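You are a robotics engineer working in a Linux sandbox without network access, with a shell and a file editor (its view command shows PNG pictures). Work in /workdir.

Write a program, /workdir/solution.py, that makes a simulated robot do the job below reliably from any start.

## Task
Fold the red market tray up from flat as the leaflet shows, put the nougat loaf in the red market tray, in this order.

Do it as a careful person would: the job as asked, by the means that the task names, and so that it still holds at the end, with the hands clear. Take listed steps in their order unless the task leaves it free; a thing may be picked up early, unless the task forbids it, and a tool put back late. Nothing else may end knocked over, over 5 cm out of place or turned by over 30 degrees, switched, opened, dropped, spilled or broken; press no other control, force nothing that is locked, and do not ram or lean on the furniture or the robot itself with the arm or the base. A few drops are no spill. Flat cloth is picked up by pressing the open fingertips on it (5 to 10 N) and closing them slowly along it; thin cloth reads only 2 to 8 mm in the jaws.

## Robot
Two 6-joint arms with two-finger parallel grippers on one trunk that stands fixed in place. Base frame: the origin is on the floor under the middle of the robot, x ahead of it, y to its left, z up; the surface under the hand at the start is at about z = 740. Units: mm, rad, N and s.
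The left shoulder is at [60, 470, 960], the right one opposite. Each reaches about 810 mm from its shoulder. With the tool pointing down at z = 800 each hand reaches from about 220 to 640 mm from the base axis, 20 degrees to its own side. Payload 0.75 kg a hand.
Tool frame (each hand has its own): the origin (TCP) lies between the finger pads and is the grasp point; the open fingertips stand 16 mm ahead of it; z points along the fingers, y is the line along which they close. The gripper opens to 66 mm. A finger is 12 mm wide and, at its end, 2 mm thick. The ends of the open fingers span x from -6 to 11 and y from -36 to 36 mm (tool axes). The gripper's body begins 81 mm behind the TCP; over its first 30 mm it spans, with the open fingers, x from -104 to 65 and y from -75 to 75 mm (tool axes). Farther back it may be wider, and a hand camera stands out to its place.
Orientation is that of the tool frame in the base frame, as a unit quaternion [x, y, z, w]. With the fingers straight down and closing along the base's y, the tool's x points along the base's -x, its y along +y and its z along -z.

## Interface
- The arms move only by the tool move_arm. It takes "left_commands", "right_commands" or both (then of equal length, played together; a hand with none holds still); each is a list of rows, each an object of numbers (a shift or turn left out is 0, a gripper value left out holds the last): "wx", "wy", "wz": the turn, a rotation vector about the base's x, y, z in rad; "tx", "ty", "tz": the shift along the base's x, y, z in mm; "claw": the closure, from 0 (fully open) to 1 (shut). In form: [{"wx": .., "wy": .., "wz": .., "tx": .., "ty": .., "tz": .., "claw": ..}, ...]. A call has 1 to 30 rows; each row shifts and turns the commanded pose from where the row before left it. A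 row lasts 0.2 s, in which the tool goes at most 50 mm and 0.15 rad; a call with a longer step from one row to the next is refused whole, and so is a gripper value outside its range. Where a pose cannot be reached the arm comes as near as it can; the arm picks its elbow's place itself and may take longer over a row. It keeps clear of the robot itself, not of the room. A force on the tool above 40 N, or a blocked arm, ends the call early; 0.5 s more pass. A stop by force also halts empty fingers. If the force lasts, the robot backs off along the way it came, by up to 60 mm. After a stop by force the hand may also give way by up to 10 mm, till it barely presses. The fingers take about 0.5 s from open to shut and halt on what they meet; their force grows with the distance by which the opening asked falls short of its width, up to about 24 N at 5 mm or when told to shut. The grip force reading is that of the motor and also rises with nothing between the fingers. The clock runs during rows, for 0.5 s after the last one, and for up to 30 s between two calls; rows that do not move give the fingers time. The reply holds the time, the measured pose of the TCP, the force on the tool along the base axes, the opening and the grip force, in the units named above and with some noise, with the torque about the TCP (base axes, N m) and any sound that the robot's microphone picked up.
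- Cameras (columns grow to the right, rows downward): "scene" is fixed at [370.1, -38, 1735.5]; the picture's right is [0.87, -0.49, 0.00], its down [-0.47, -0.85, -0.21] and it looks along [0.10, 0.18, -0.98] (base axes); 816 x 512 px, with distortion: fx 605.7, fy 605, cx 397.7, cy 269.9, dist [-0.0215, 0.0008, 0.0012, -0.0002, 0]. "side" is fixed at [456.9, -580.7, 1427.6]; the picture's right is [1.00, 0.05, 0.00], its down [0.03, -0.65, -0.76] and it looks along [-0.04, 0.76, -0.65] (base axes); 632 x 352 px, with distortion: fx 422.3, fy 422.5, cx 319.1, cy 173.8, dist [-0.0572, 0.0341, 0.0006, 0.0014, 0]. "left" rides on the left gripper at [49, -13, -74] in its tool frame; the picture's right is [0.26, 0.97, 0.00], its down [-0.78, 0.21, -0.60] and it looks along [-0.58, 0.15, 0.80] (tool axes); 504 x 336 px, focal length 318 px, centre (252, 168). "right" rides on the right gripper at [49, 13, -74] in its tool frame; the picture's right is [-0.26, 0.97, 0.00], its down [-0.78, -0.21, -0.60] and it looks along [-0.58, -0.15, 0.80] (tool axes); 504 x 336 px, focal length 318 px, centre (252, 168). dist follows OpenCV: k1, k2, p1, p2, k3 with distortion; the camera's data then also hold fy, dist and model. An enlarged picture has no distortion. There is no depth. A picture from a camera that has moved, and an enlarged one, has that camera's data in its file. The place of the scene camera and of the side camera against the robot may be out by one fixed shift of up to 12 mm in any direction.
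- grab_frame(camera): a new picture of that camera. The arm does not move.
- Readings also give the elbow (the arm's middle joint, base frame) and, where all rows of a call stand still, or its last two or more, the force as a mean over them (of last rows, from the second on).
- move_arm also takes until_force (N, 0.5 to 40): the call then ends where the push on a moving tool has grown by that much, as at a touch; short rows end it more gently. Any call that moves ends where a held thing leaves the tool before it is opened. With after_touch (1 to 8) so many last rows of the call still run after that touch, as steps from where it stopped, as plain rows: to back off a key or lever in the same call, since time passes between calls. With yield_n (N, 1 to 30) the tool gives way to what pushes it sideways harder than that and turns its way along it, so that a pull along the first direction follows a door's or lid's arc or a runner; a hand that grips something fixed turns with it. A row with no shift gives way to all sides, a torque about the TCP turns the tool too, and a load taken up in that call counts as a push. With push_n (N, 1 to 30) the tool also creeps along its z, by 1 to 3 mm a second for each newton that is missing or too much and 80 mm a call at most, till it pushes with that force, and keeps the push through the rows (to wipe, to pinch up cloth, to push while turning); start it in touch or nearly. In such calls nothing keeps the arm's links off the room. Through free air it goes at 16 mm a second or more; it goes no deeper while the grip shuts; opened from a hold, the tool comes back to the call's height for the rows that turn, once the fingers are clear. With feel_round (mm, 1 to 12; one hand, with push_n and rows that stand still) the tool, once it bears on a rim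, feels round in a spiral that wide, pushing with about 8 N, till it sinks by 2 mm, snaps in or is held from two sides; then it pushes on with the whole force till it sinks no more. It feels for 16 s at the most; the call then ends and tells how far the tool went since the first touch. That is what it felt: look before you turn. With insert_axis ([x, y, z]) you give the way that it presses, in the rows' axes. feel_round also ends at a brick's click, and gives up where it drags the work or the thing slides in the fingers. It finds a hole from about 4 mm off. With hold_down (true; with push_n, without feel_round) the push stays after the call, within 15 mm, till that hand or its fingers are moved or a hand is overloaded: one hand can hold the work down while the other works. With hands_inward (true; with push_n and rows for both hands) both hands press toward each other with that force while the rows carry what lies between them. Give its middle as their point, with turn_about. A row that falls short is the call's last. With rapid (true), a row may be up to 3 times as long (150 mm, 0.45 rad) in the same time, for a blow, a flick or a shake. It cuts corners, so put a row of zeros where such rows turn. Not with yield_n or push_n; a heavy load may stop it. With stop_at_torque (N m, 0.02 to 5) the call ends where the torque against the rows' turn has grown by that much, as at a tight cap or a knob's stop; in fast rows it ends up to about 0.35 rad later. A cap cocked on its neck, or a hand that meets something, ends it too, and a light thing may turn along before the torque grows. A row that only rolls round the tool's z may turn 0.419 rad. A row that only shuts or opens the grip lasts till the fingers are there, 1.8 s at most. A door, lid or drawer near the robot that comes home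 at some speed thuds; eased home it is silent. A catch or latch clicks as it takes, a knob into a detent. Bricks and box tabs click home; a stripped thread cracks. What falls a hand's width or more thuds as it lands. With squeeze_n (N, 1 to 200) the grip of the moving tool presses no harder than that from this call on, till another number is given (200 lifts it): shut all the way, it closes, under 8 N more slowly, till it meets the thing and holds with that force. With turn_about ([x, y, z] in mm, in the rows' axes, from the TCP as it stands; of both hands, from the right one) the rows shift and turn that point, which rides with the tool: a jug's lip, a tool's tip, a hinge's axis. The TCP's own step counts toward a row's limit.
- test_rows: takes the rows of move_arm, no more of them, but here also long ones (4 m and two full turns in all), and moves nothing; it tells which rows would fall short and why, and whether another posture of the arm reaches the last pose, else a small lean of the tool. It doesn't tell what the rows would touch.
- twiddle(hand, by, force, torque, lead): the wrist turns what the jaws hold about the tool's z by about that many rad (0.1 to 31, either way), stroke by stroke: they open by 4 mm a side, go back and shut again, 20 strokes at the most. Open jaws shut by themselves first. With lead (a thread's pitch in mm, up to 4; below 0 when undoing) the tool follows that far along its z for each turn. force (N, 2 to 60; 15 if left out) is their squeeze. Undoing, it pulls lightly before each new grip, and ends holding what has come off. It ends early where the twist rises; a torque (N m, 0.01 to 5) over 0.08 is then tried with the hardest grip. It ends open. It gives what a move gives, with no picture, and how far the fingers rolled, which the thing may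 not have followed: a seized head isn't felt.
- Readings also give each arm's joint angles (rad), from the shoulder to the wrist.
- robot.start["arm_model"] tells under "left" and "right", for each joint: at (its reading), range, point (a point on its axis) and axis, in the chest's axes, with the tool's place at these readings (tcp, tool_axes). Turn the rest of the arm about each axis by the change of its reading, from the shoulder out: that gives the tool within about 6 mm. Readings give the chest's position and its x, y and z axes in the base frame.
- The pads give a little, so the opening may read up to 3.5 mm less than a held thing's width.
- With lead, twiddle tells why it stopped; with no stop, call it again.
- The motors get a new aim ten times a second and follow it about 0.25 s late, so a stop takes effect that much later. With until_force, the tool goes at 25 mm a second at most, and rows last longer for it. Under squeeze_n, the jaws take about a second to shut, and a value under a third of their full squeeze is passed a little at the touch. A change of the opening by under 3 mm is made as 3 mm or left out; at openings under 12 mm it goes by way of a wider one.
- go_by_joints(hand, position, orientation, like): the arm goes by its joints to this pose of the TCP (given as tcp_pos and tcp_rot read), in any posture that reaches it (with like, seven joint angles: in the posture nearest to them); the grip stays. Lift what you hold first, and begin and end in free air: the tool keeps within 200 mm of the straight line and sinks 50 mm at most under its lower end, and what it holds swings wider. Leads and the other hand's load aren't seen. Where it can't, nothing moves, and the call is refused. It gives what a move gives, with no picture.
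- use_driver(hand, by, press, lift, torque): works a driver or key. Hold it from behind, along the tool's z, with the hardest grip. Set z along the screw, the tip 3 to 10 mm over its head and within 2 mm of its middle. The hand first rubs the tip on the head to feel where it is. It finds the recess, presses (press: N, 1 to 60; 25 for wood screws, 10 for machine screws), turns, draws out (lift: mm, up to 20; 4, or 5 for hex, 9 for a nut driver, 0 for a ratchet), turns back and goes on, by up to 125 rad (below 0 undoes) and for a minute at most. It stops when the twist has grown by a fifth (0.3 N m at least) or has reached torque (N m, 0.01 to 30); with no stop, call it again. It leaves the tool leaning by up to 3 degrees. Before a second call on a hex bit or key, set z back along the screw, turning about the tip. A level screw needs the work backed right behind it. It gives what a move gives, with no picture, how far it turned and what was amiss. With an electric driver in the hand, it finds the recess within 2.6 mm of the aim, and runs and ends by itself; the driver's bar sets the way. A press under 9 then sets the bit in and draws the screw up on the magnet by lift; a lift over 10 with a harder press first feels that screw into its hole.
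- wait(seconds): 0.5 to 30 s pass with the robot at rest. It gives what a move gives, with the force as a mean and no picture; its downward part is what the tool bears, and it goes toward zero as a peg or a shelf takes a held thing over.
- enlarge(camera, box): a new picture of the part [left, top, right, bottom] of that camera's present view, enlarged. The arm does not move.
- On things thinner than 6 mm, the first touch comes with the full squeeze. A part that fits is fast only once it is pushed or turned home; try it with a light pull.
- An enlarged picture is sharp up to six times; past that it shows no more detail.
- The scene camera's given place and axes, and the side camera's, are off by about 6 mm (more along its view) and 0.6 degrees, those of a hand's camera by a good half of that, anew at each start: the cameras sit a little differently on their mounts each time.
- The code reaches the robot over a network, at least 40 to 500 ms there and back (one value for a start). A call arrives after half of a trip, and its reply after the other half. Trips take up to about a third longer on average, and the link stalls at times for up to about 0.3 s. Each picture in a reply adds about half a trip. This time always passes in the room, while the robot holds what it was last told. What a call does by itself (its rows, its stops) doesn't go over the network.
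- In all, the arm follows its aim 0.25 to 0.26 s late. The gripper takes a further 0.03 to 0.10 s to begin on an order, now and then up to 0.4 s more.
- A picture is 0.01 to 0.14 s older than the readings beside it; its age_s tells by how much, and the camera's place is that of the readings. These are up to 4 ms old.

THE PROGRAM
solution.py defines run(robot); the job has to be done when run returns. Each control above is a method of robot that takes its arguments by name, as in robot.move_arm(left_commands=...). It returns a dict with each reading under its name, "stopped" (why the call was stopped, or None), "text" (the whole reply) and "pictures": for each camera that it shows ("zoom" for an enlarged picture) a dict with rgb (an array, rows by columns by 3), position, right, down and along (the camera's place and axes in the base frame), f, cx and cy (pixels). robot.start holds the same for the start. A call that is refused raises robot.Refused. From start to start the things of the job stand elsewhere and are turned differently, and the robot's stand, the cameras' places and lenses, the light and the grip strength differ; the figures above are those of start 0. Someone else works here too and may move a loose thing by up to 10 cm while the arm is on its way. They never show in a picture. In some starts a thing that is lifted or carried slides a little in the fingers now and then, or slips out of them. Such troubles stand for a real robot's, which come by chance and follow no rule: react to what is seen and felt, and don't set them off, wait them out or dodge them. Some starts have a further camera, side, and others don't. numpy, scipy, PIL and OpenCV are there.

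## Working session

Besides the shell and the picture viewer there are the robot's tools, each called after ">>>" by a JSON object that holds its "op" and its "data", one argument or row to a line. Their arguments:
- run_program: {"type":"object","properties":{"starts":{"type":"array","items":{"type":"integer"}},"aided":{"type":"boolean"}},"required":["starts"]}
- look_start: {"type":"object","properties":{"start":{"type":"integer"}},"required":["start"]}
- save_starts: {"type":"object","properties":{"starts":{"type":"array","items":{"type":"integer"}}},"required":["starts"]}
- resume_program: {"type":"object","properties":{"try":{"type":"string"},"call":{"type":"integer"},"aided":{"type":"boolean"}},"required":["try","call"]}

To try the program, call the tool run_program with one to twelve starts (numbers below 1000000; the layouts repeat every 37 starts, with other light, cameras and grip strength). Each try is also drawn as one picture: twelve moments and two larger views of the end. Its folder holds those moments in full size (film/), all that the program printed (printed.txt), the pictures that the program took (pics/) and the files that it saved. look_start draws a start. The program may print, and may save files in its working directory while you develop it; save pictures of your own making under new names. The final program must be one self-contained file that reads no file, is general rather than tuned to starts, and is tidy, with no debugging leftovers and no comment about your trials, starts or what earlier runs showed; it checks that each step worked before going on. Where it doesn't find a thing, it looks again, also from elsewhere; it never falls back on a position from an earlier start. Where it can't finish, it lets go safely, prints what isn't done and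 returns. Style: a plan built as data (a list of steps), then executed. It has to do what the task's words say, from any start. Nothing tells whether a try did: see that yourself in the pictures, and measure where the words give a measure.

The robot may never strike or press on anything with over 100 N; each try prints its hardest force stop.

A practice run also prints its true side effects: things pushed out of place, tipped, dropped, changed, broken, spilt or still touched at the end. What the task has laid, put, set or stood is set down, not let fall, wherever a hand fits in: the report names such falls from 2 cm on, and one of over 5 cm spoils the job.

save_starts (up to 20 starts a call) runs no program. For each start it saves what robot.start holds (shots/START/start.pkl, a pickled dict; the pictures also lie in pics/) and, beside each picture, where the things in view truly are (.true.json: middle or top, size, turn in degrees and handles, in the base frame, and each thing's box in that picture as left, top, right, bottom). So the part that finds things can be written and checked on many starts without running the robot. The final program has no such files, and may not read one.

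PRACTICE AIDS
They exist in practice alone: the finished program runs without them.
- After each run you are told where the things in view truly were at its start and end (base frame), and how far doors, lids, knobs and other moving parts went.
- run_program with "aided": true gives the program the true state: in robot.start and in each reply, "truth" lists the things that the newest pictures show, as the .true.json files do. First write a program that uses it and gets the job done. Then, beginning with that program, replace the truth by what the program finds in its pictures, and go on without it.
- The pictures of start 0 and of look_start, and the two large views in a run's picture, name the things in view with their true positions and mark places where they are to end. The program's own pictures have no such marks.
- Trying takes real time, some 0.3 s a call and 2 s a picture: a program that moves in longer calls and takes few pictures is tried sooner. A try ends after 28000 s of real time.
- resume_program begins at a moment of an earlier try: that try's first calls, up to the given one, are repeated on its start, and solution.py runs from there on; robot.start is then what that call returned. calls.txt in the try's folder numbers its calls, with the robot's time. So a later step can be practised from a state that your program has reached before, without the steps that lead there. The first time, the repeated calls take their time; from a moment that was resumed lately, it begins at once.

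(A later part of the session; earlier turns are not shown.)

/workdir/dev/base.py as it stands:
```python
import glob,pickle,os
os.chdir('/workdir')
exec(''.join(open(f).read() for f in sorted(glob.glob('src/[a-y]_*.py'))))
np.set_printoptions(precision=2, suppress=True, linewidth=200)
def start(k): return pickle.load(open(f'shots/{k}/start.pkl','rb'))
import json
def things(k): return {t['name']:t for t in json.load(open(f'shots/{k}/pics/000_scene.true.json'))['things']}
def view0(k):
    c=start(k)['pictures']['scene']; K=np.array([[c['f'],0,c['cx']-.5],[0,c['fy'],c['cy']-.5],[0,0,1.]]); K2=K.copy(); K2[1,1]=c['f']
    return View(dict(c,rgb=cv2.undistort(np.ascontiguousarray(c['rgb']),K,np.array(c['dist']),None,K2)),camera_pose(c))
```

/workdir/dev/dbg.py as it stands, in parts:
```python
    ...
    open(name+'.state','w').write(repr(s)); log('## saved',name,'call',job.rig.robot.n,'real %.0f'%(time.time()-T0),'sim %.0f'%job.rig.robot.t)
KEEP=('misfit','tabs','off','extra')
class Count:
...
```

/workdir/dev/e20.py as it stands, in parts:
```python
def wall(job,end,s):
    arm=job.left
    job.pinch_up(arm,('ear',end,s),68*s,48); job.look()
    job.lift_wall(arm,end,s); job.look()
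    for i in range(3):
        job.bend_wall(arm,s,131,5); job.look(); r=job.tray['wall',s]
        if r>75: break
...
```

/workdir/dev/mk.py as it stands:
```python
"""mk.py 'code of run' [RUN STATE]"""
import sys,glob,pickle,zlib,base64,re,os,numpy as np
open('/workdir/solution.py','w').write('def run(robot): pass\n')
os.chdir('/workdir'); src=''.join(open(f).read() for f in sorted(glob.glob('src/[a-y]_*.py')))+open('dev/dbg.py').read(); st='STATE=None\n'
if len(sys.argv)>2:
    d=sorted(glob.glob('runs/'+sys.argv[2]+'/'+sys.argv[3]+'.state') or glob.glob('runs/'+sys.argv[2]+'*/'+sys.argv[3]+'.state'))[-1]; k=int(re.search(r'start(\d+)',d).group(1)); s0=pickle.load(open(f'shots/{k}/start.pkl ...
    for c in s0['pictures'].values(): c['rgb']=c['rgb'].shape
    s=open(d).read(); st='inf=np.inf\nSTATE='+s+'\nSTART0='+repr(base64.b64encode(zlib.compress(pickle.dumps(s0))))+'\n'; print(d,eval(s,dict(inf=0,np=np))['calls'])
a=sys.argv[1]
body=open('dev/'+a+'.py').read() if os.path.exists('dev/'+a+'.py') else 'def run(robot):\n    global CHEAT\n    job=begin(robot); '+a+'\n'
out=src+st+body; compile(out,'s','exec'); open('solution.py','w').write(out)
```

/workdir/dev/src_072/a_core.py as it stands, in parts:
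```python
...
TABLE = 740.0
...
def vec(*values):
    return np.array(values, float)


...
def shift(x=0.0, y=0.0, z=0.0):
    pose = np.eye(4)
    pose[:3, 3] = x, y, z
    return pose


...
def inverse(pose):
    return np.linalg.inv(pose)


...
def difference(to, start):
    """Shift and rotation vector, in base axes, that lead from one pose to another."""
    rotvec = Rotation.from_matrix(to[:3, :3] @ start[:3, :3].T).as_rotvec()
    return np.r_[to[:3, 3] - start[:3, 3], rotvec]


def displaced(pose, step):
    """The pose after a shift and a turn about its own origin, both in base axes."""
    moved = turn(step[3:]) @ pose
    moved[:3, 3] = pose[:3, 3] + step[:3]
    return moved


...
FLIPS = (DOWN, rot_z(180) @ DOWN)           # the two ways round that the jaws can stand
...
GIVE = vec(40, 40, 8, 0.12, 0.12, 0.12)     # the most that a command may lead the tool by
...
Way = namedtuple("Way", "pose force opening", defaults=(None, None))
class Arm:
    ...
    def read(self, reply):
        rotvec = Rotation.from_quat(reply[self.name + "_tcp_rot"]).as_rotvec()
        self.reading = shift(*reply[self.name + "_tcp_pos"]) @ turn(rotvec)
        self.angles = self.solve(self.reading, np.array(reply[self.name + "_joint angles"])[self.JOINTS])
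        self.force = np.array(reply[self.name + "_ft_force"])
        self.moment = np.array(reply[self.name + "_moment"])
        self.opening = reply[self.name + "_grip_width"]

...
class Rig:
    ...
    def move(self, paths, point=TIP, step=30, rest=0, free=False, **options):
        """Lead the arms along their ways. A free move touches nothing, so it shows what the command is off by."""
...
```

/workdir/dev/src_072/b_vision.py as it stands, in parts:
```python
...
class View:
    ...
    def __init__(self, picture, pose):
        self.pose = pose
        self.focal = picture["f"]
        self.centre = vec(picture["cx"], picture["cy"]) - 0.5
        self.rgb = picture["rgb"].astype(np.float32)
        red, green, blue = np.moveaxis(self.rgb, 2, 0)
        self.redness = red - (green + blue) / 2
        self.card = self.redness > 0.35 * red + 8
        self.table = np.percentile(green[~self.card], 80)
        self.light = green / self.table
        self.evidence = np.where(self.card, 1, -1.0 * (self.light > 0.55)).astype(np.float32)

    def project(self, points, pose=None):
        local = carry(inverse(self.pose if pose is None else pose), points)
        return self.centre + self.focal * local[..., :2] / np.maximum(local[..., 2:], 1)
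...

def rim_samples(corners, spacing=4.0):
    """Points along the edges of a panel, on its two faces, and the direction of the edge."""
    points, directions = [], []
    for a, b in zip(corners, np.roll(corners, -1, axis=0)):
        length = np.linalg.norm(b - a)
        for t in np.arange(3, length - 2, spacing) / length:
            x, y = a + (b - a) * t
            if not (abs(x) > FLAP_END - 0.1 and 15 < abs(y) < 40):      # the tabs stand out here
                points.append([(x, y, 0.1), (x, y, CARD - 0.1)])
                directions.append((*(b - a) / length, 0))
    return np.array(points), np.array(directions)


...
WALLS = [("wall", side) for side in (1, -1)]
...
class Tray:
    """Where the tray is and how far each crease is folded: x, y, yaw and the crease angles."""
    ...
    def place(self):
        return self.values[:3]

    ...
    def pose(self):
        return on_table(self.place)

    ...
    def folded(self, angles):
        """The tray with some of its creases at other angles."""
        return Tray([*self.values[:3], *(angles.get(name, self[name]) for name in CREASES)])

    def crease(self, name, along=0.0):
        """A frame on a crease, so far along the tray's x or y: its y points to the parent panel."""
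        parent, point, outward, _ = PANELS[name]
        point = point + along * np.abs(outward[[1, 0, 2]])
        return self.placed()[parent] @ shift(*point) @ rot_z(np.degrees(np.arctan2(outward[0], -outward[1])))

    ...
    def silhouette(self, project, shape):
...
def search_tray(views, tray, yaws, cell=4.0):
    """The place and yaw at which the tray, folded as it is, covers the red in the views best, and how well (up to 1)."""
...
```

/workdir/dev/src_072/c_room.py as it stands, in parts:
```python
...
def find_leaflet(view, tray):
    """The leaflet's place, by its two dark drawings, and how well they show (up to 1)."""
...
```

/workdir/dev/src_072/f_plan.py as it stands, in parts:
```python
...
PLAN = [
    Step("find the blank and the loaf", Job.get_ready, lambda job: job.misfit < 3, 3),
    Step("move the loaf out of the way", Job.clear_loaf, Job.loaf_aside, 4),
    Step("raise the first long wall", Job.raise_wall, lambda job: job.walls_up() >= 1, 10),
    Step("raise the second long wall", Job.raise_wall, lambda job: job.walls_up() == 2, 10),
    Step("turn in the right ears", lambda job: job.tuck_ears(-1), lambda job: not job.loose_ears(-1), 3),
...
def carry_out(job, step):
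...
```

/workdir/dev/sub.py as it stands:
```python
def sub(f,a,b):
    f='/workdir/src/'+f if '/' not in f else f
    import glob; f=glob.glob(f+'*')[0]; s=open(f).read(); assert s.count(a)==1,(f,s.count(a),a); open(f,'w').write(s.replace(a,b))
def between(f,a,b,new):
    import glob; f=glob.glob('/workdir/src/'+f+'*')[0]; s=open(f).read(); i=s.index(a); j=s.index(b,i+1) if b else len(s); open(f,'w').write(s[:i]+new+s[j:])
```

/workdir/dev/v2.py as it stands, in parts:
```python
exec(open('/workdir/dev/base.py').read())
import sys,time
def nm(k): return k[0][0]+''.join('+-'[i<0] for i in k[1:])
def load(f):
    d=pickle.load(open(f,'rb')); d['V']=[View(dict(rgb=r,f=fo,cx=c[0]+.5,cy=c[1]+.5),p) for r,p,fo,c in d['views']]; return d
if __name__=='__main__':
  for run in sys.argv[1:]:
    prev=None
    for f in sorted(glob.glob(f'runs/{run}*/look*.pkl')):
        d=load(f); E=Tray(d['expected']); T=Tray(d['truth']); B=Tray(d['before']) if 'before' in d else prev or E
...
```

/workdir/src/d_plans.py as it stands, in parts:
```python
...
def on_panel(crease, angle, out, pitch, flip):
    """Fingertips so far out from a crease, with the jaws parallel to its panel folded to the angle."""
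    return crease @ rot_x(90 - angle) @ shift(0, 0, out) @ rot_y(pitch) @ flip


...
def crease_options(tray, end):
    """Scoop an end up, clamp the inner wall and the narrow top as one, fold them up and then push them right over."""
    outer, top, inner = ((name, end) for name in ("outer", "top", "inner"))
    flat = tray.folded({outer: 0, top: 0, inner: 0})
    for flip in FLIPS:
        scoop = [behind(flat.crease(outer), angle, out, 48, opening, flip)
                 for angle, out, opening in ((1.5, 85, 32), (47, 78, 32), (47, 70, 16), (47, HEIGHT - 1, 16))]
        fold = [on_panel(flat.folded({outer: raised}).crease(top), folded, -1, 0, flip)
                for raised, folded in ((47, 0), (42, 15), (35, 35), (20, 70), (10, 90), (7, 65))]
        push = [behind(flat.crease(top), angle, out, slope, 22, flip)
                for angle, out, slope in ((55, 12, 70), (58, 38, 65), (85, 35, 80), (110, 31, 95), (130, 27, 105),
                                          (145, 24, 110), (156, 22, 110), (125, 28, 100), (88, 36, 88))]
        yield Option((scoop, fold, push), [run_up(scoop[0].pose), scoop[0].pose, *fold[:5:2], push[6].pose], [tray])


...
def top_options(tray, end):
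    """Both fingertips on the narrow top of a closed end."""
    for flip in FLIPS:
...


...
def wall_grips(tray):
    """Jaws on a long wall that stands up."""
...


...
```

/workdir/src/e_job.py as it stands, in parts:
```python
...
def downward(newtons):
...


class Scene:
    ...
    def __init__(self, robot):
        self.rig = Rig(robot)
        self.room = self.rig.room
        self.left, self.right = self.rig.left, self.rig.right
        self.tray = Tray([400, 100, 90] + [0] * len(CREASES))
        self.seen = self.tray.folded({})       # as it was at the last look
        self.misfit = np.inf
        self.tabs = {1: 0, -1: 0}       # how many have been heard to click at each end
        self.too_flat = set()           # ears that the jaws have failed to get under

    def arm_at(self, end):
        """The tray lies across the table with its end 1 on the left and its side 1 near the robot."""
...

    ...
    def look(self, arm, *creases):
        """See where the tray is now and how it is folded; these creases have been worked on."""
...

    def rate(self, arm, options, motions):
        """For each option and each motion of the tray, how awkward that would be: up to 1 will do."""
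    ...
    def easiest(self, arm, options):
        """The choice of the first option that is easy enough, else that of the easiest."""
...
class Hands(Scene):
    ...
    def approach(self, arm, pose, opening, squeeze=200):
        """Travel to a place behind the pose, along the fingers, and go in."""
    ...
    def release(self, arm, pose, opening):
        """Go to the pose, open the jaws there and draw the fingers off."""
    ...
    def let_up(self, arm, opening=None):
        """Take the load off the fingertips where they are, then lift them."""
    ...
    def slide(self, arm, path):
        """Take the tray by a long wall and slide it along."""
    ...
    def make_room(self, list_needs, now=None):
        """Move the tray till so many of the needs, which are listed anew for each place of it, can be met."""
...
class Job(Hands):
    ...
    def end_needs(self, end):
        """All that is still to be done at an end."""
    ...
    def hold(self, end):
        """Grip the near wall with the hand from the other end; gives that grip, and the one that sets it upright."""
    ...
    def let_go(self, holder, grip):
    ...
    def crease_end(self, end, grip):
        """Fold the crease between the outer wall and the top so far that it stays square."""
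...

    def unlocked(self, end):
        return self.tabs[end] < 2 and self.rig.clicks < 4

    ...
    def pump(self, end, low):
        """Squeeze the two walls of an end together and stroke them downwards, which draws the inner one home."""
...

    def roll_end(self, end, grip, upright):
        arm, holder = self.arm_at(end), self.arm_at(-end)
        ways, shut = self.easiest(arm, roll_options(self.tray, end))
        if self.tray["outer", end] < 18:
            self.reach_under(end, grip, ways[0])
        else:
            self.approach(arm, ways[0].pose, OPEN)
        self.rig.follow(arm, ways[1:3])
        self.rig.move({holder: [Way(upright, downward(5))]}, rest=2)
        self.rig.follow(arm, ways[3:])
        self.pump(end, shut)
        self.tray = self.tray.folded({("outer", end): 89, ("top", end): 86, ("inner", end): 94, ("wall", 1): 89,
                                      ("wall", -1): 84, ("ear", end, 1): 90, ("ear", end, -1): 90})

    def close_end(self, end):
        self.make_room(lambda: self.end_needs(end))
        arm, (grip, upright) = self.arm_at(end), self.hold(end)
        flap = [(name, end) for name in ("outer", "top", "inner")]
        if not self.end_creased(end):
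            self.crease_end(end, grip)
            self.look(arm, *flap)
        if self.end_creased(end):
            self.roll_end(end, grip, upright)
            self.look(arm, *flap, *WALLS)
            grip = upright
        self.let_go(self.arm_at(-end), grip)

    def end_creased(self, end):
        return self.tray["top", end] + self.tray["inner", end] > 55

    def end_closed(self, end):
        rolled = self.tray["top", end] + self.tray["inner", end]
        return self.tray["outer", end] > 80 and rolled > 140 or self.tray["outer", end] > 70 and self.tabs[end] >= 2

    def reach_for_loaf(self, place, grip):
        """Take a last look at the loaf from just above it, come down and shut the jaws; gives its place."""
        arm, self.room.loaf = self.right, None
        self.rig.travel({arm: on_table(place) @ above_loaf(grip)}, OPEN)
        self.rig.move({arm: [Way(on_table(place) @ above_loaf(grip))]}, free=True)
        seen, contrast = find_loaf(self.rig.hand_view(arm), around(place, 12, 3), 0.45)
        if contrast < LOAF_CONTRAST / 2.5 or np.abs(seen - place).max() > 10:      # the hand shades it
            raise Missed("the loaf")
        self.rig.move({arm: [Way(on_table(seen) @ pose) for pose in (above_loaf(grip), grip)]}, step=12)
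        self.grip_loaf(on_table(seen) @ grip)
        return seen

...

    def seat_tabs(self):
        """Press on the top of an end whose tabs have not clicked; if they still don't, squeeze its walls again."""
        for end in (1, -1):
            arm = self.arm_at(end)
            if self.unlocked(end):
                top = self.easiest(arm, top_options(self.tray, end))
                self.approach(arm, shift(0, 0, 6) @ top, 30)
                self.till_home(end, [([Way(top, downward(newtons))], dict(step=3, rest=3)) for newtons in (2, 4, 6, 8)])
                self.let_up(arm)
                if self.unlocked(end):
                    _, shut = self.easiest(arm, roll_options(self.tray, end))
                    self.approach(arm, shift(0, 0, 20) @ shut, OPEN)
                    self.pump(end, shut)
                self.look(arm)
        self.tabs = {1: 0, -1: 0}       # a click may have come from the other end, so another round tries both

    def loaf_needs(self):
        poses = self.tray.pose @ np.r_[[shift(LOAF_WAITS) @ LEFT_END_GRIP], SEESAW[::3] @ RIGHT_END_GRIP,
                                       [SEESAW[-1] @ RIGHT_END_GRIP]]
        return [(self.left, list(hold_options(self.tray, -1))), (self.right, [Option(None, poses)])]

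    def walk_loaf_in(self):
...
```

View /workdir/dev/a.png

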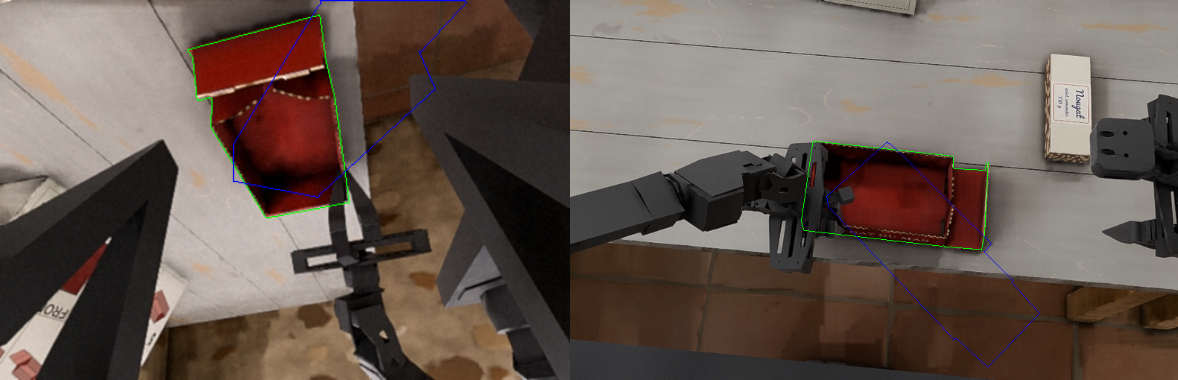

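```bash
cd /workdir && cat > dev/v6.py <<'EOF'
__name__='x'; exec(open('/workdir/dev/v2.py').read())
for run in sorted(glob.glob('runs/07[12]*/')):
    fs=sorted(glob.glob(run+'look*.pkl'))[::4]; I=[[],[]];O=[[],[]]
    if 'start25' in run or 'start3/' in run: fs=fs[:-2]
    for f in fs:
        d=load(f); T=Tray(np.where(np.isnan(d['truth']),d['expected'],d['truth']))
        for i,v in enumerate(d['V']):
            m=T.silhouette(v.project,v.card.shape); ins=cv2.erode(m,np.ones((7,7)))>0
            ys,xs=np.indices(m.shape); ray=np.stack([(xs-v.centre[0])/v.focal,(ys-v.centre[1])/v.focal,np.ones(m.shape)],-1)@v.pose[:3,:3].T
            X=v.pose[0,3]+ray[...,0]*(TABLE-v.pose[2,3])/ray[...,2]
            out=(cv2.dilate(m,np.ones((25,25)))==0)&(X<330)
            g=v.rgb[...,1]; tb=(~v.card)&(g>.85*v.table)&(g<1.15*v.table); wb=np.median(v.rgb[tb],0); c=v.rgb/wb*wb[1]
            I[i].append(c[ins&v.card][::20]); O[i].append(c[out&v.card][::20])
    s=run[5:-1]
    for i in(0,1):
        if not I[i]: continue
        a,b=np.concatenate(I[i]),np.concatenate(O[i]); h=lambda c:(c[:,1]-c[:,2])/(c[:,0]-c[:,2]); q=lambda c:1-c[:,1]/c[:,0]
        s+=' | in h%s q%s out %3d%%'%(np.percentile(h(a),[50,99]).round(2),np.percentile(q(a),[1,50]).round(2),100*len(b)/len(a))+(' h%s q%s'%(np.percentile(h(b),[5,50]).round(2),np.percentile(q(b),[50,95]).round(2)) if len(b)>50 else '')
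    print(s)
EOF
python3 dev/v6.py
```

```text
071_start1 | in h[0.01 0.06] q[0.55 0.65] out   0% | in h[0.01 0.04] q[0.54 0.65] out   1% h[0.3  0.44] q[0.46 0.49]
071_start11 | in h[0.06 0.13] q[0.49 0.61] out   0% h[0.34 0.38] q[0.35 0.39] | in h[0.07 0.13] q[0.49 0.61] out  20% h[0.36 0.4 ] q[0.35 0.41]
071_start14 | in h[0.06 0.12] q[0.56 0.67] out   2% h[0.41 0.71] q[0.22 0.39] | in h[0.06 0.14] q[0.54 0.67] out  13% h[0.32 0.4 ] q[0.38 0.45]
071_start17 | in h[0.06 0.15] q[0.51 0.66] out   1% h[0.35 0.42] q[0.38 0.42] | in h[0.06 0.13] q[0.53 0.66] out  16% h[0.33 0.37] q[0.37 0.42]
071_start2 | in h[0.05 0.12] q[0.52 0.65] out   1% h[0.29 0.35] q[0.43 0.47] | in h[0.05 0.1 ] q[0.52 0.65] out  34% h[0.29 0.36] q[0.42 0.5 ]
071_start9 | in h[0.06 0.13] q[0.51 0.66] out   2% h[0.37 0.42] q[0.36 0.42] | in h[0.06 0.13] q[0.55 0.66] out  30% h[0.34 0.38] q[0.37 0.43]
072_start10 | in h[0.04 0.12] q[0.5  0.64] out   2% h[0.42 0.72] q[0.19 0.34] | in h[0.04 0.11] q[0.52 0.64] out   0%
072_start16 | in h[0.02 0.08] q[0.54 0.66] out   0% | in h[0.03 0.09] q[0.54 0.64] out   0%
072_start20 | in h[0.04 0.1 ] q[0.52 0.63] out   1% h[0.41 0.71] q[0.2  0.41] | in h[0.03 0.1 ] q[0.56 0.66] out   0%
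072_start24 | in h[0.03 0.09] q[0.55 0.65] out   0% | in h[0.02 0.07] q[0.55 0.68] out   0%
072_start25 | in h[0.05 0.12] q[0.53 0.66] out   0% h[0.68 0.73] q[0.19 0.24] | in h[0.05 0.1 ] q[0.53 0.62] out   0%
072_start28
072_start3 | in h[0.07 0.15] q[0.56 0.68] out  12% h[0.32 0.39] q[0.35 0.46] | in h[0.07 0.2 ] q[0.51 0.66] out 113% h[0.33 0.39] q[0.37 0.43]
072_start31 | in h[0.03 0.08] q[0.48 0.61] out   1% h[0.41 0.72] q[0.19 0.41] | in h[0.04 0.13] q[0.51 0.64] out   0%
072_start35 | in h[0.04 0.11] q[0.53 0.66] out   0% | in h[0.04 0.1 ] q[0.53 0.65] out  18% h[0.33 0.39] q[0.38 0.49]
072_start4 | in h[0.02 0.06] q[0.44 0.59] out   0% | in h[0.02 0.05] q[0.44 0.56] out   0% h[0.34 0.45] q[0.4  0.44]
072_start6 | in h[0.06 0.11] q[0.51 0.62] out   1% h[0.45 0.72] q[0.18 0.31] | in h[0.07 0.14] q[0.5  0.62] out   0%
072_start7 | in h[0.02 0.07] q[0.46 0.6 ] out   0% | in h[0.02 0.07] q[0.46 0.58] out   0%
```

```bash
cd /workdir && cat > /tmp/ed.py <<'EOF'
exec(open('dev/sub.py').read())
between('b_','        red, green, blue = np.moveaxis(self.rgb, 2, 0)','        self.evidence','''        red, green, blue = np.moveaxis(self.rgb, 2, 0)
        self.redness = red - (green + blue) / 2
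        reddish = self.redness > 0.35 * red + 8
        self.table = np.percentile(green[~reddish], 80)
        self.light = green / self.table
        grey = np.median(self.rgb[~reddish & (np.abs(self.light - 1) < 0.15)], axis=0)
        red, green, blue = np.moveaxis(cv2.blur(self.rgb, (3, 3)) / grey, 2, 0)
        self.card = reddish & (green - blue < 0.23 * (red - blue))         # the floor tiles are browner
''')
sub('e_','''        self.tabs = {1: 0, -1: 0}       # how many have been heard to click at each end
''','')
between('e_','    def unlocked(','    def roll_end','''    def tabs_home(self):
        """Whether two tabs have been heard to click into their slots for each end that is closed."""
        return self.rig.clicks >= 2 * (self.end_closed(1) + self.end_closed(-1))

    def stroke(self, end, low):
        """Squeeze the two walls of an end together and stroke them downwards, which draws the inner one home.

        Tells whether the jaws got them together."""
        arm, high = self.arm_at(end), shift(0, 0, 9) @ low
        for squeeze in (8, 12, 16):
            self.rig.move({arm: [Way(high, opening=14)]}, step=4)
            self.rig.move({arm: [Way(high, opening=0)]}, rest=7, squeeze_n=squeeze)
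            self.rig.move({arm: [Way(low, downward(1.3 * squeeze))]}, step=2, rest=3)
            together = arm.opening < 9
            self.rig.move({arm: [Way(low), Way(low, opening=14 if together else 45)]}, rest=3)
            if self.tabs_home() or not together:
                break
        self.release(arm, low, 20 if together else 45)
        return together

''')
between('e_','        self.pump(end, shut)\n        self.tray','    def close_end','''        self.tray = self.tray.folded({**dict(zip(flap(end), (89, 86, 94))), ("wall", 1): 89, ("wall", -1): 84,
                                      ("ear", end, 1): 90, ("ear", end, -1): 90})
        if not self.stroke(end, shut):
            self.tray = self.tray.folded(dict(zip(flap(end), (55, 48, 65))))
            self.look(arm, *flap(end), *WALLS)
            self.tray["inner", end] = min(self.tray["inner", end], 65)

''')
between('e_','    def close_end','    def reach_for_loaf','''    def close_end(self, end):
        self.make_room(lambda: self.end_needs(end))
        arm, (grip, upright) = self.arm_at(end), self.hold(end)
        if not self.end_creased(end):
            self.crease_end(end, grip)
            self.look(arm, *flap(end))
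        if self.end_creased(end):
            self.roll_end(end, grip, upright)
            self.look(arm, *flap(end), *WALLS)
            grip = upright
        self.let_go(self.arm_at(-end), grip)

    def end_creased(self, end):
        return self.tray["top", end] + self.tray["inner", end] > 35

    def end_closed(self, end):
        outer, top, inner = (self.tray[crease] for crease in flap(end))
        return int(outer > 76 and top + inner > 135)

''')
between('e_','    def seat_tabs','    def loaf_needs','''    def seat_tabs(self):
        """Till all four tabs have clicked, press on the top of each end; close one again that has sprung open."""
        for end in (1, -1):
            arm = self.arm_at(end)
            if self.rig.clicks < 4:
                self.look(arm, *flap(end))
                if self.end_closed(end):
                    self.press_top(arm, end)
                else:
                    self.close_end(end)

    def press_top(self, arm, end):
        top, clicks = self.easiest(arm, top_options(self.tray, end)), self.rig.clicks
        self.approach(arm, shift(0, 0, 6) @ top, 30)
        for newtons in (2, 4, 6, 8, 10):
            if self.rig.clicks < clicks + 2:
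                self.rig.move({arm: [Way(top, downward(newtons))]}, step=3, rest=3)
        self.let_up(arm)
        self.look(arm)

''')
sub('b_','''def rim_samples(''','''def flap(end):
    """The three creases of the flap that is rolled up into an end wall."""
    return [(name, end) for name in ("outer", "top", "inner")]


def rim_samples(''')
sub('d_','''    outer, top, inner = ((name, end) for name in ("outer", "top", "inner"))''','''    outer, top, inner = flap(end)''')
EOF
python3 /tmp/ed.py; python3 dev/v2.py 072_start3 072_start25 071_start2 | grep -v "\]  |" | cut -c1-150 | head -40
```

```text
072_start3 164 [-2.5  0.4 -0.3] e+++13(13) | exp e++26/13 3.2s
072_start3 173 [ 0.4 -0.3 -0.6] e+++13(13) | exp  1.1s
072_start3 182 [ 0.4 -0.8 -0.6] e+++13(13) | exp  1.0s
072_start3 194 [ 0.9 -0.7 -0.6] e+++13(13) | exp  3.1s
072_start3 205 [ 0.3 -0.8 -0.5] e+++13(13) | exp  3.1s
072_start3 210 [ 0.9 -0.6 -0.4] e+++13(13) | exp  1.0s
072_start3 221 [-1.2 -0.5 -0.9] e+++13(13) | exp  1.1s
072_start3 230 [-0.5 -1.2 -0.6] e+++13(13) | exp  1.1s
072_start3 289 [-0.4 -0.8 -0.7] t+-5(85) i++7(2) | exp  3.4s
072_start3 321 [-0.1 -0.8 -0.4] t+-19(88) | exp  3.5s
072_start3 326 [-0.9  0.1 -0.9] t+-20(88) | exp  1.1s
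072_start3 335 [ 1.  -1.2 -0.2] t+-20(88) | exp  1.1s
072_start3 344 [ 0.3  0.  -0.4] t+-21(88) | exp  1.1s
072_start3 366 [-0.3 -1.6 -0.3] t+-22(88) i-+4(2) | exp  3.3s
072_start3 371 [ 0.8 -1.  -0.4] w+-8(90) t+-21(88) o--9(9) t--84(85) | exp  1.0s
072_start3 380 [ 1.  13.2  0.4] w+-6(90) t+-22(88) o--9(10) t--84(85) | exp  1.0s
072_start3 394 [ 0.5  6.8 -0.6] w+-6(89) t+-22(89) o-+12(8) t--84(85) | exp t-1/85 1.3s
072_start3 399 [ 0.1 -1.7 -0.5] t+-22(89) o-+11(8) t--84(85) | exp  1.2s
072_start3 408 [-0.5  0.1 -0.2] t+-23(89) o-+11(8) t--84(85) | exp  1.2s
072_start3 429 [ 0.8  0.7 -0.6] t+-23(89) i++4(90) t--84(85) | exp o-20/8 t-1/85 0.9s
072_start3 434 [  7.8  -1.5 -22.7] w++8(89) t+-22(89) o-+11(8) t--84(85) | exp  1.0s
072_start3 444 [-4.   3.1 -0.4] w--15(89) t+-24(89) i++4(90) o-+12(7) t--84(84) | exp  1.0s
072_start3 453 [-6.9  6.9  3.1] w--11(89) t+-24(89) i++4(90) o-+12(7) t--84(84) | exp  1.0s
072_start3 474 [-9.2  9.  -0.3] w--13(89) o++5(89) t+-24(89) i++4(90) o-+37(5) t--91(84) i--10(1) | exp o-19/5 t-0/84 0.8s
072_start3 479 [  6.5  -1.5 -23.8] w--15(89) t+-24(89) i++4(90) o-+12(7) t--84(84) | exp w-75/89 1.0s
072_start31 171 [0.3 0.3 0.4] e-++13(13) | exp  2.8s
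072_start31 180 [-1.9  0.4  0.3] e-++13(13) | exp  1.0s
072_start31 189 [-1.5 -1.2  0.5] e-++13(13) | exp  0.9s
072_start31 212 [-2.1 -0.5  1.1] e--+5(85) | exp  2.8s
072_start31 217 [-1.3 -1.3  0.1] e--+4(85) | exp  0.9s
072_start31 226 [-0.4 -1.1  0.1] e--+4(85) | exp  1.0s
072_start31 235 [-1.4 -1.2  0.3] e--+4(85) | exp  0.7s
072_start31 247 [-0.3 -1.4  0.3] e++-5(83) | exp  2.8s
072_start31 258 [-1.  -0.5  0.4] e++-5(83) | exp  3.2s
072_start31 263 [-1.4 -1.2  0.5] e++-5(83) | exp  1.1s
072_start31 272 [-0.2 -0.2  0.6] e++-5(83) | exp  1.1s
072_start31 335 [-0.7 -1.7  0.2] t+-14(84) | exp  2.9s
072_start31 340 [-1.1 -1.2  0.1] t+-16(84) | exp  0.6s
072_start31 349 [-0.3 -1.3 -0.1] t+-17(84) | exp  0.6s
072_start31 358 [-2.1 -1.7  0.3] t+-17(85) | exp  0.6s
```

```bash
cd /workdir && cat > /tmp/ed.py <<'EOF'
exec(open('dev/sub.py').read())
between('e_','    def tabs_home(','    def stroke','')
sub('e_','''            if self.tabs_home() or not together:''','''            if self.rig.clicks >= 2 + 2 * self.end_closed(-end) or not together:''')
sub('e_','''        Tells whether the jaws got them together."""''','''        Its two tabs click when they are home. Tells whether the jaws got the walls together."""''')
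between('e_','        self.tray = self.tray.folded({**dict(zip(flap(end), (89','    def close_end','''        self.rolled[end] = self.stroke(end, shut)
        angles = (89, 86, 94) if self.rolled[end] else (55, 48, 65)
        self.tray = self.tray.folded({**dict(zip(flap(end), angles)), ("wall", 1): 89, ("wall", -1): 84,
                                      ("ear", end, 1): 90, ("ear", end, -1): 90})

''')
between('e_','    def end_closed(','    def reach_for_loaf','''    def end_closed(self, end):
        return self.rolled[end] and self.tray["outer", end] > 78

''')
sub('e_','''        self.too_flat = set() ''','''        self.rolled = {1: False, -1: False}     # whether the jaws got the two walls of that end together
        self.too_flat = set() ''')
sub('/workdir/dev/dbg.py',"KEEP=('misfit','tabs','off','extra')","KEEP=('misfit','rolled','off','extra')")
EOF
python3 /tmp/ed.py; python3 dev/mk.py 'job.roll_end(1,*map(np.array,job.extra)); job.look(job.left,*flap(1),*WALLS)' 072_start25 roll273
```

```text
runs/072_start25/roll273.state 273
```

>>> {"op": "resume_program", "data": {
  "try": "072_start25",
  "call": 273,
  "aided": true
}}

```text
start 25: the program ran to its end; ended at 858 s after 31 calls; force stops 0; side effects: market tray back is still touched; picture: runs/076_start25/film.png
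truly, at the start (base frame, mm): red market tray middle [443.0, 285.0, 741.0], turned 132.0 degrees; nougat loaf middle [445.0, -241.0, 757.0], turned 144.0 degrees; red market tray inside top [440.0, 282.0, 742.0], turned 132.0 degrees; red market tray right front ear middle [423.0, 417.0, 741.0], turned to 0.0 degrees (shut 90.0, open 0.0); red market tray right outer wall middle [366.0, 370.0, 741.0], turned to 0.0 degrees (shut 90.0, open 0.0); red market tray right wall top middle [349.0, 389.0, 741.0], turned to -0.0 degrees (shut 90.0, open 0.0); red market tray right inner wall middle [332.0, 407.0, 741.0], turned to -0.0 degrees (shut 90.0, open 0.0); red market tray front wall middle [499.0, 336.0, 741.0], turned to -0.0 degrees (shut 90.0, open 0.0); red market tray right back ear middle [314.0, 317.0, 741.0], turned to 0.0 degrees (shut 90.0, open 0.0); red market tray left back ear middle [463.0, 153.0, 741.0], turned to 0.0 degrees (shut 90.0, open 0.0); red market tray back wall middle [387.0, 234.0, 741.0], turned to -0.0 degrees (shut 90.0, open 0.0); red market tray left front ear middle [572.0, 253.0, 741.0], turned to -0.0 degrees (shut 90.0, open 0.0); red market tray left outer wall middle [520.0, 200.0, 741.0], turned to 0.0 degrees (shut 90.0, open 0.0); red market tray left inner wall middle [555.0, 163.0, 741.0], turned to -0.0 degrees (shut 90.0, open 0.0); red market tray left wall top middle [538.0, 181.0, 741.0], turned to -0.0 degrees (shut 90.0, open 0.0); leaflet middle [774.0, 22.0, 873.0], turned -87.0 degrees
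truly, at the end (base frame, mm): red market tray middle [425.0, 84.0, 741.0], turned 88.0 degrees; nougat loaf middle [548.0, -264.0, 757.0], turned 179.0 degrees; red market tray inside top [421.0, 84.0, 742.0], turned 88.0 degrees; red market tray left back ear middle [393.0, -7.0, 763.0], turned to 82.1 degrees (shut 90.0, open 0.0); red market tray back wall middle [373.0, 86.0, 765.0], turned to 90.9 degrees (shut 90.0, open 0.0); red market tray left outer wall middle [422.0, -30.0, 741.0], turned to 0.4 degrees (shut 90.0, open 0.0); red market tray left front ear middle [453.0, -7.0, 764.0], turned to 84.3 degrees (shut 90.0, open 0.0); red market tray left wall top middle [421.0, -56.0, 741.0], turned to 0.8 degrees (shut 90.0, open 0.0); red market tray front wall middle [478.0, 83.0, 765.0], turned to 86.8 degrees (shut 90.0, open 0.0); red market tray left inner wall middle [420.0, -82.0, 742.0], turned to -0.0 degrees (shut 90.0, open 0.0); red market tray right back ear middle [398.0, 173.0, 763.0], turned to 89.4 degrees (shut 90.0, open 0.0); red market tray right inner wall middle [427.0, 170.0, 765.0], turned to 90.7 degrees (shut 90.0, open 0.0); red market tray right wall top middle [427.0, 173.0, 788.0], turned to 88.4 degrees (shut 90.0, open 0.0); red market tray right outer wall middle [427.0, 175.0, 765.0], turned to 89.4 degrees (shut 90.0, open 0.0); red market tray right front ear middle [458.0, 172.0, 764.0], turned to 89.4 degrees (shut 90.0, open 0.0); leaflet middle [774.0, 22.0, 873.0], turned -87.0 degrees
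truly, parts that move: red market tray right front ear turns from 90 (shut) to 0 (open) degrees: 0 at the start, 0 to 145.6 on the way, 89.4 at the end; red market tray right outer wall turns from 90 (shut) to 0 (open) degrees: 0 at the start, -7.2 to 90.6 on the way, 89.4 at the end; red market tray right wall top turns from 90 (shut) to 0 (open) degrees: -0 at the start, -1 to 134.1 on the way, 88.4 at the end; red market tray right inner wall turns from 90 (shut) to 0 (open) degrees: -0 at the start, -1 to 110.6 on the way, 90.7 at the end; red market tray front wall turns from 90 (shut) to 0 (open) degrees: -0 at the start, -0.2 to 132.4 on the way, 86.8 at the end; red market tray right back ear turns from 90 (shut) to 0 (open) degrees: 0 at the start, 0 to 143.1 on the way, 89.4 at the end; red market tray left back ear turns from 90 (shut) to 0 (open) degrees: 0 at the start, -2 to 142.3 on the way, 82.1 at the end; red market tray back wall turns from 90 (shut) to 0 (open) degrees: -0 at the start, -0.2 to 130.1 on the way, 90.9 at the end
```

```bash
cd /workdir && dev/G 076 18; python3 dev/mk.py 'job.roll_end(1,*map(np.array,job.extra)); job.look(job.left,*flap(1),*WALLS)' 072_start7 roll303
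```

```text
 289 f l e[4,-3,1] F[3,0,0] w39.4 | e+-=100 t+=67 i+=24
 290 f l e[3,-4,3] F[2,2,5] w39.4 | 
 291 f l e[2,-4,2] F[1,-1,7] w39.4 | i+=30
 292 f l e[3,-1,0] F[2,3,3] w34.7 | e+-=89 o+=87 t+=61 i+=61
 293 f l e[2,-1,-1] F[2,3,1] w34.7 | w-=78 t+=64 i+=58
 294 f l e[1,-2,0] F[3,4,2] w28.2 | @425,87/89 e+-=90 i+=71
 295 f l e[1,-3,1] F[3,3,2] w21.8 | o+=90 i+=89
 296 f l e[0,-1,1] F[-3,-1,3] w17.0 | w-=80 i+=99
 297 stroke l e[-2,2,-2] F[-6,-4,-3] w14.3 | t+=68 i+=105
 298 stroke l e[-1,3,-2] F[-3,-2,-1] w5.8 | t+=70 i+=111
 299 stroke l e[-1,4,-2] F[0,2,16] w6.1 | w-=83 t+=88 i+=93
 TEXT 300 heard: click, click
 300 stroke l e[1,3,-2] F[1,3,7] w13.9 | i+=91
 301 release l e[3,-2,-2] F[-1,-1,-3] w19.7 | w-=87
LOOK 304 @428,88/89 w+=88 e++=90 e-+=81 w-=88 e+-=90 e--=88 o+=89 t+=69 i+=94
 off [ 2.8 -0.5 -0. ] e--+4 t+-20 i++3
runs/072_start7/roll303.state 303
```

```bash
cd /workdir && ls -t dev/*.py | head -14 | tr '\n' ' '; grep -l "Dry\|class .*Job" dev/*.py; cat dev/q12.py | head -50; grep -B6 -A3 "TEXT 73\|TEXT 57" runs/072_start20/log.txt runs/072_start35/log.txt | cut -d- -f2- | cut -c1-150
```

```text
dev/dbg.py dev/v6.py dev/mk.py dev/v5.py dev/v4.py dev/v3.py dev/v2.py dev/e38.py dev/e37.py dev/e36.py dev/e35.py dev/e34.py dev/e33.py dev/e32.py dev/dbg.py
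exec(open('dev/base.py').read())
t=Tray([400,100,90]+[0]*12)
for e in(1,-1):
  I=inverse(t.pose)
  for w in next(roll_options(t,e)).choice[::2]: p=I@w.pose; print(e,p[:3,3],p[:3,2],round(w.opening,1),carry(p,[(0,w.opening/2,0),(0,-w.opening/2,0)])[:,[0,2]].ravel())
s,f,pu=next(crease_options(t,1)).choice
for w in s+pu: p=I@w.pose; print(p[:3,2],round(w.opening,1),carry(p,[(0,w.opening/2,0),(0,-w.opening/2,0)])[:,[0,2]].ravel())
b=bite_of(t.crease(('inner',1)),20,50,0,DOWN); print(carry(I@b.entry,[(0,b.opening/2,0),(0,-b.opening/2,0)]))
   off [ 0.3 -0.4  0.5] 
 * to [280.  265.   75.8]
 * move_tray left option 16 strain 0.66
   70 travel<approach  l e[0,1,-2] r[0,0,0] F[3,3,0] w55.9 | 
   71 approach<drag  l e[0,1,3] r[0,0,0] F[0,-1,2] w55.9 | 
   72 approach<drag  l e[1,-1,1] r[0,0,0] F[0,0,4] w55.9 | 
runs/072_start20/log.txt:   TEXT 73 stopped in row 9 (left hand): the force on the tool passed its limit at 40 N (the readings are from after the stop
   73 drag<move_tray  l e[0,0,0] r[0,0,0] F[1,2,1] w55.9 | @289,230/75
   74 drag<move_tray  l e[-1,-7,1] r[-1,-1,-3] F[-7,-8,15] w55.1 | @279,265/77
   75 drag<move_tray  l e[14,-3,1] r[-1,-1,-2] F[9,8,20] w54.7 | @281,261/77
-
#### STEP 2 raise the first long wall
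 * to [346.  300.   92.5]
 * move_tray left option 0 strain 0.68
   54 travel<approach  l e[1,3,-2] r[0,0,0] F[4,5,1] w56.0 | 
   55 approach<drag  l e[-3,-1,0] r[0,0,0] F[-2,-1,2] w56.0 | 
   56 approach<drag  l e[0,0,1] r[0,0,0] F[0,1,7] w56.3 | 
runs/072_start35/log.txt:   TEXT 57 stopped in row 11 (left hand): the force on the tool passed its limit at 40 N (the readings are from after the sto
   57 drag<move_tray  l e[0,0,0] r[0,0,0] F[2,3,1] w56.0 | @425,263/93
   58 drag<move_tray  l e[1,1,2] r[1,-1,0] F[-3,-5,5] w56.5 | @321,316/94
   59 drag<move_tray  l e[2,4,2] r[1,-1,0] F[7,8,16] w55.1 | @379,286/93
```

```bash
cd /workdir && for d in runs/07[12]_start*; do grep -A7 "^ \* to" $d/log.txt | grep " drag<\|^ \* to" | awk -v d=${d#runs/} '/ to /{t=$0; next} {if(t){printf "\n%s %s",d,t; t=""} printf " | %s %s %s",$4,$6,$9}' ; done | sed 's/  */ /g' | cut -c1-190
```

```text
071_start1 * to [342. 300. 100.6] | e[-1,0,1] F[-11,-3,23] @363,247/101
071_start1 * to [342. 300. 68.5] | e[-4,0,1] F[-7,-7,16] @344,293/69 | e[-6,0,1] F[-8,-5,18] @344,295/69
071_start11 * to [350. 300. 102.4] | e[-4,-5,1] F[-8,-10,20] @360,295/101 | e[-5,-5,1] F[-9,-9,19] @355,297/100
071_start14 * to [294. 265. 88.4] | e[-4,0,1] F[-9,-5,14] @298,250/88
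071_start17 * to [350. 300. 106.4] | e[-3,1,0] F[-8,-5,13] @359,292/102
071_start2 * to [468. 300. 79.3] | e[-8,0,1] F[-8,-5,16] @469,290/75 | e[-8,0,1] F[-7,-3,17] @470,298/75
071_start9 * to [346. 300. 65.4] | e[-4,-1,1] F[-7,-8,17] @349,291/62 | e[-7,-1,1] F[-9,-6,20] @348,293/62
072_start10 * to [280. 230. 66.1] | e[2,-2,0] F[-7,-6,14] @280,206/66 | e[4,-3,0] F[-5,-6,14] 
072_start16 * to [308. 300. 86.4] | e[-5,-4,1] F[-7,-10,19] @312,292/82 | e[-8,-3,1] F[-9,-8,20] @309,296/81
072_start20 * to [280. 265. 75.8] | e[0,0,0] F[1,2,1] @289,230/75 | e[-1,-7,1] F[-7,-8,15] @279,265/77
072_start24 * to [350. 300. 65.8] | e[-1,2,1] F[-5,-8,15] @371,257/75
072_start24 * to [350. 300. 79.4] | e[-5,0,1] F[-8,-5,15] @352,293/78 | e[-7,1,0] F[-8,-4,16] @351,297/78
072_start25 * to [340. 300. 101.9] | e[-1,-3,1] F[-2,-9,14] @350,299/100
072_start3 * to [430. 300. 130.] | e[-1,3,1] F[-8,3,16] @444,263/128
072_start3 * to [402. 300. 95.5] | e[-2,-1,0] F[-7,-6,16] @409,296/95
072_start31 * to [280. 195. 91.5] | e[-1,-6,1] F[-8,-7,15] @288,188/90 | e[1,-7,1] F[-7,-8,15] @284,191/91
072_start35 * to [346. 300. 92.5] | e[0,0,0] F[2,3,1] @425,263/93 | e[1,1,2] F[-3,-5,5] @321,316/94
072_start4 * to [458. 300. 12.6] | e[2,-2,0] F[7,-8,14] @464,294/14
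072_start4 * to [346. 300. 11.8] | e[4,1,1] F[10,-3,17] @357,302/11 | e[4,2,1] F[9,-2,14] @353,301/12
072_start6 * to [350. 195. 127.] | e[-2,3,0] F[-6,5,15] @348,179/132
072_start6 * to [308. 160. 97.6] | e[2,-6,1] F[-1,-8,16] @316,162/100 | e[3,-6,1] F[2,-7,16] @310,159/99
072_start7 * to [312. 265. 83.7] | e[-3,0,2] F[-7,-5,12] @319,248/86
```

```bash
cd /workdir && cat > /tmp/ed.py <<'EOF'
exec(open('dev/sub.py').read())
between('e_','    def drag(','    def slide(','''    def drag(self, arm, path):
        """Press the fingertips on the blank and pull it along bit by bit, easing off where the push grows."""
        way = path[-1, :3, 3] - path[0, :3, 3]
        pull, press, lag = 2.5 * way / (np.linalg.norm(way) + 2), 8, np.zeros(6)
        self.approach(arm, path[0], 56)
        for poses in (path[:1], *np.array_split(path[1:], len(path) // 3 + 1), path[-1:]):
            self.rig.move({arm: [Way(displaced(pose, lag), pull + downward(press)) for pose in poses]}, step=10, rest=1)
            lag = np.clip(lag + 0.7 * difference(poses[-1], arm.tips) * (1, 1, 0, 0, 0, 1), -GIVE / 3, GIVE / 3)
            press -= max(0, arm.force[2] - 15) / 2
        self.let_up(arm)

''')
between('d_','def wall_grips','def loaf_grips','''def wall_grips(tray):
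    """Jaws on a long wall that stands up: as it leans, or bending it inwards as far as its ears allow."""
    def angles(side):
        return tray["wall", side], 98 if max(tray["ear", 1, side], tray["ear", -1, side]) < 45 else 88

    return [inverse(tray.pose) @ on_panel(tray.crease(wall), angle, 22, pitch, flip)
            for wall in WALLS if tray[wall] > 60 for angle in angles(wall[1]) for pitch in (0, 22, -22) for flip in FLIPS]


''')
EOF
python3 /tmp/ed.py; cat > dev/dry.py <<'EOF'
"""dry.py LAYOUTS: plan the folding without a robot and print the strains"""
exec(open('/workdir/dev/base.py').read())
import sys,inspect
from multiprocessing import Pool
ROOMS=json.load(open('dev/rooms.json')) 
class R0:
    def __init__(s,k): s.start=start(k)
class Dry(Job):
    def easiest(s,arm,options):
        o=list(options); r=s.rate(arm,o,np.eye(4)[None])[:,0]; i=np.maximum(r,.75).argmin(); who=inspect.stack(0)[1].function.split('_')[0]; x=r[i]-o[i].handicap
        if x>1 or who not in('hold','move'): s.out.append(who[:4]+('!%.2f'%x if x>1 else ''))
        return o[i].choice
    def move_tray(s,goal): s.out.append('to(%d,%d,%d)'%tuple(goal)); super().move_tray(goal)
    def look(s,*a): pass
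    def approach(s,*a,**k): pass
    def shut(s,*a): return True
    def release(s,*a): pass
    def let_up(s,*a): pass
    def drag(s,*a): pass
    def stroke(s,*a): return True
def one(k):
    j=Dry(R0(k)); j.out=[]; j.rig.move=j.rig.follow=j.rig.wait=lambda *a,**k:True
    v=view0(k); T=things(k); tr=T['red market tray']; j.tray=Tray([*tr['centre'][:2],tr['yaw']%180]+[0]*12)
    b,_=search_tray([v],j.tray,[j.tray.place[2]]); lf,q=find_leaflet(v,b); j.room.leaflet=lf+np.r_[j.tray.place[:2]-b.place[:2],0]; j.room.loaf=vec(545,-262,0)
    j.room.near_edge=EDGE[k%37]
    for step in PLAN[2:LAST]:
        try: carry_out(j,step)
        except Failed: j.out.append('FAILED')
    return '%2d '%k+' '.join(j.out)
EDGE={}
for l in open('dev/v4.txt'): k=int(l[:4])%37; EDGE[k]=min(EDGE.get(k,999),int(l.split()[-1]))
EDGE[33]=250; LAST=int(os.environ.get('LAST',4))
if __name__=='__main__':
    with Pool(2) as P: print('\n'.join(P.map(one,[int(a) for a in sys.argv[1:]] or range(37),1)))
EOF
time OMP_NUM_THREADS=1 python3 dev/dry.py 31 20 10 6 16
```

```text
31 pinc to(308,300,92) lift to(280,160,92) bend to(378,125,90) pinc to(378,300,100) move!1.03 lift to(420,90,100) move!1.03 bend!1.02
20 pinc lift to(280,265,76) bend to(392,195,90) pinc to(406,300,80) lift to(420,265,90) bend!1.04
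10 pinc to(280,300,98) lift to(308,300,63) bend pinc lift to(434,160,100) bend
 6 to(350,195,127) pinc lift to(280,300,92) bend to(420,230,80) pinc to(434,265,80) lift to(434,230,90) bend
16 to(308,300,87) pinc lift bend to(406,230,90) pinc to(406,300,80) lift to(448,195,100) bend
real	0m55.501s
user	1m35.687s
sys	0m1.539s
```

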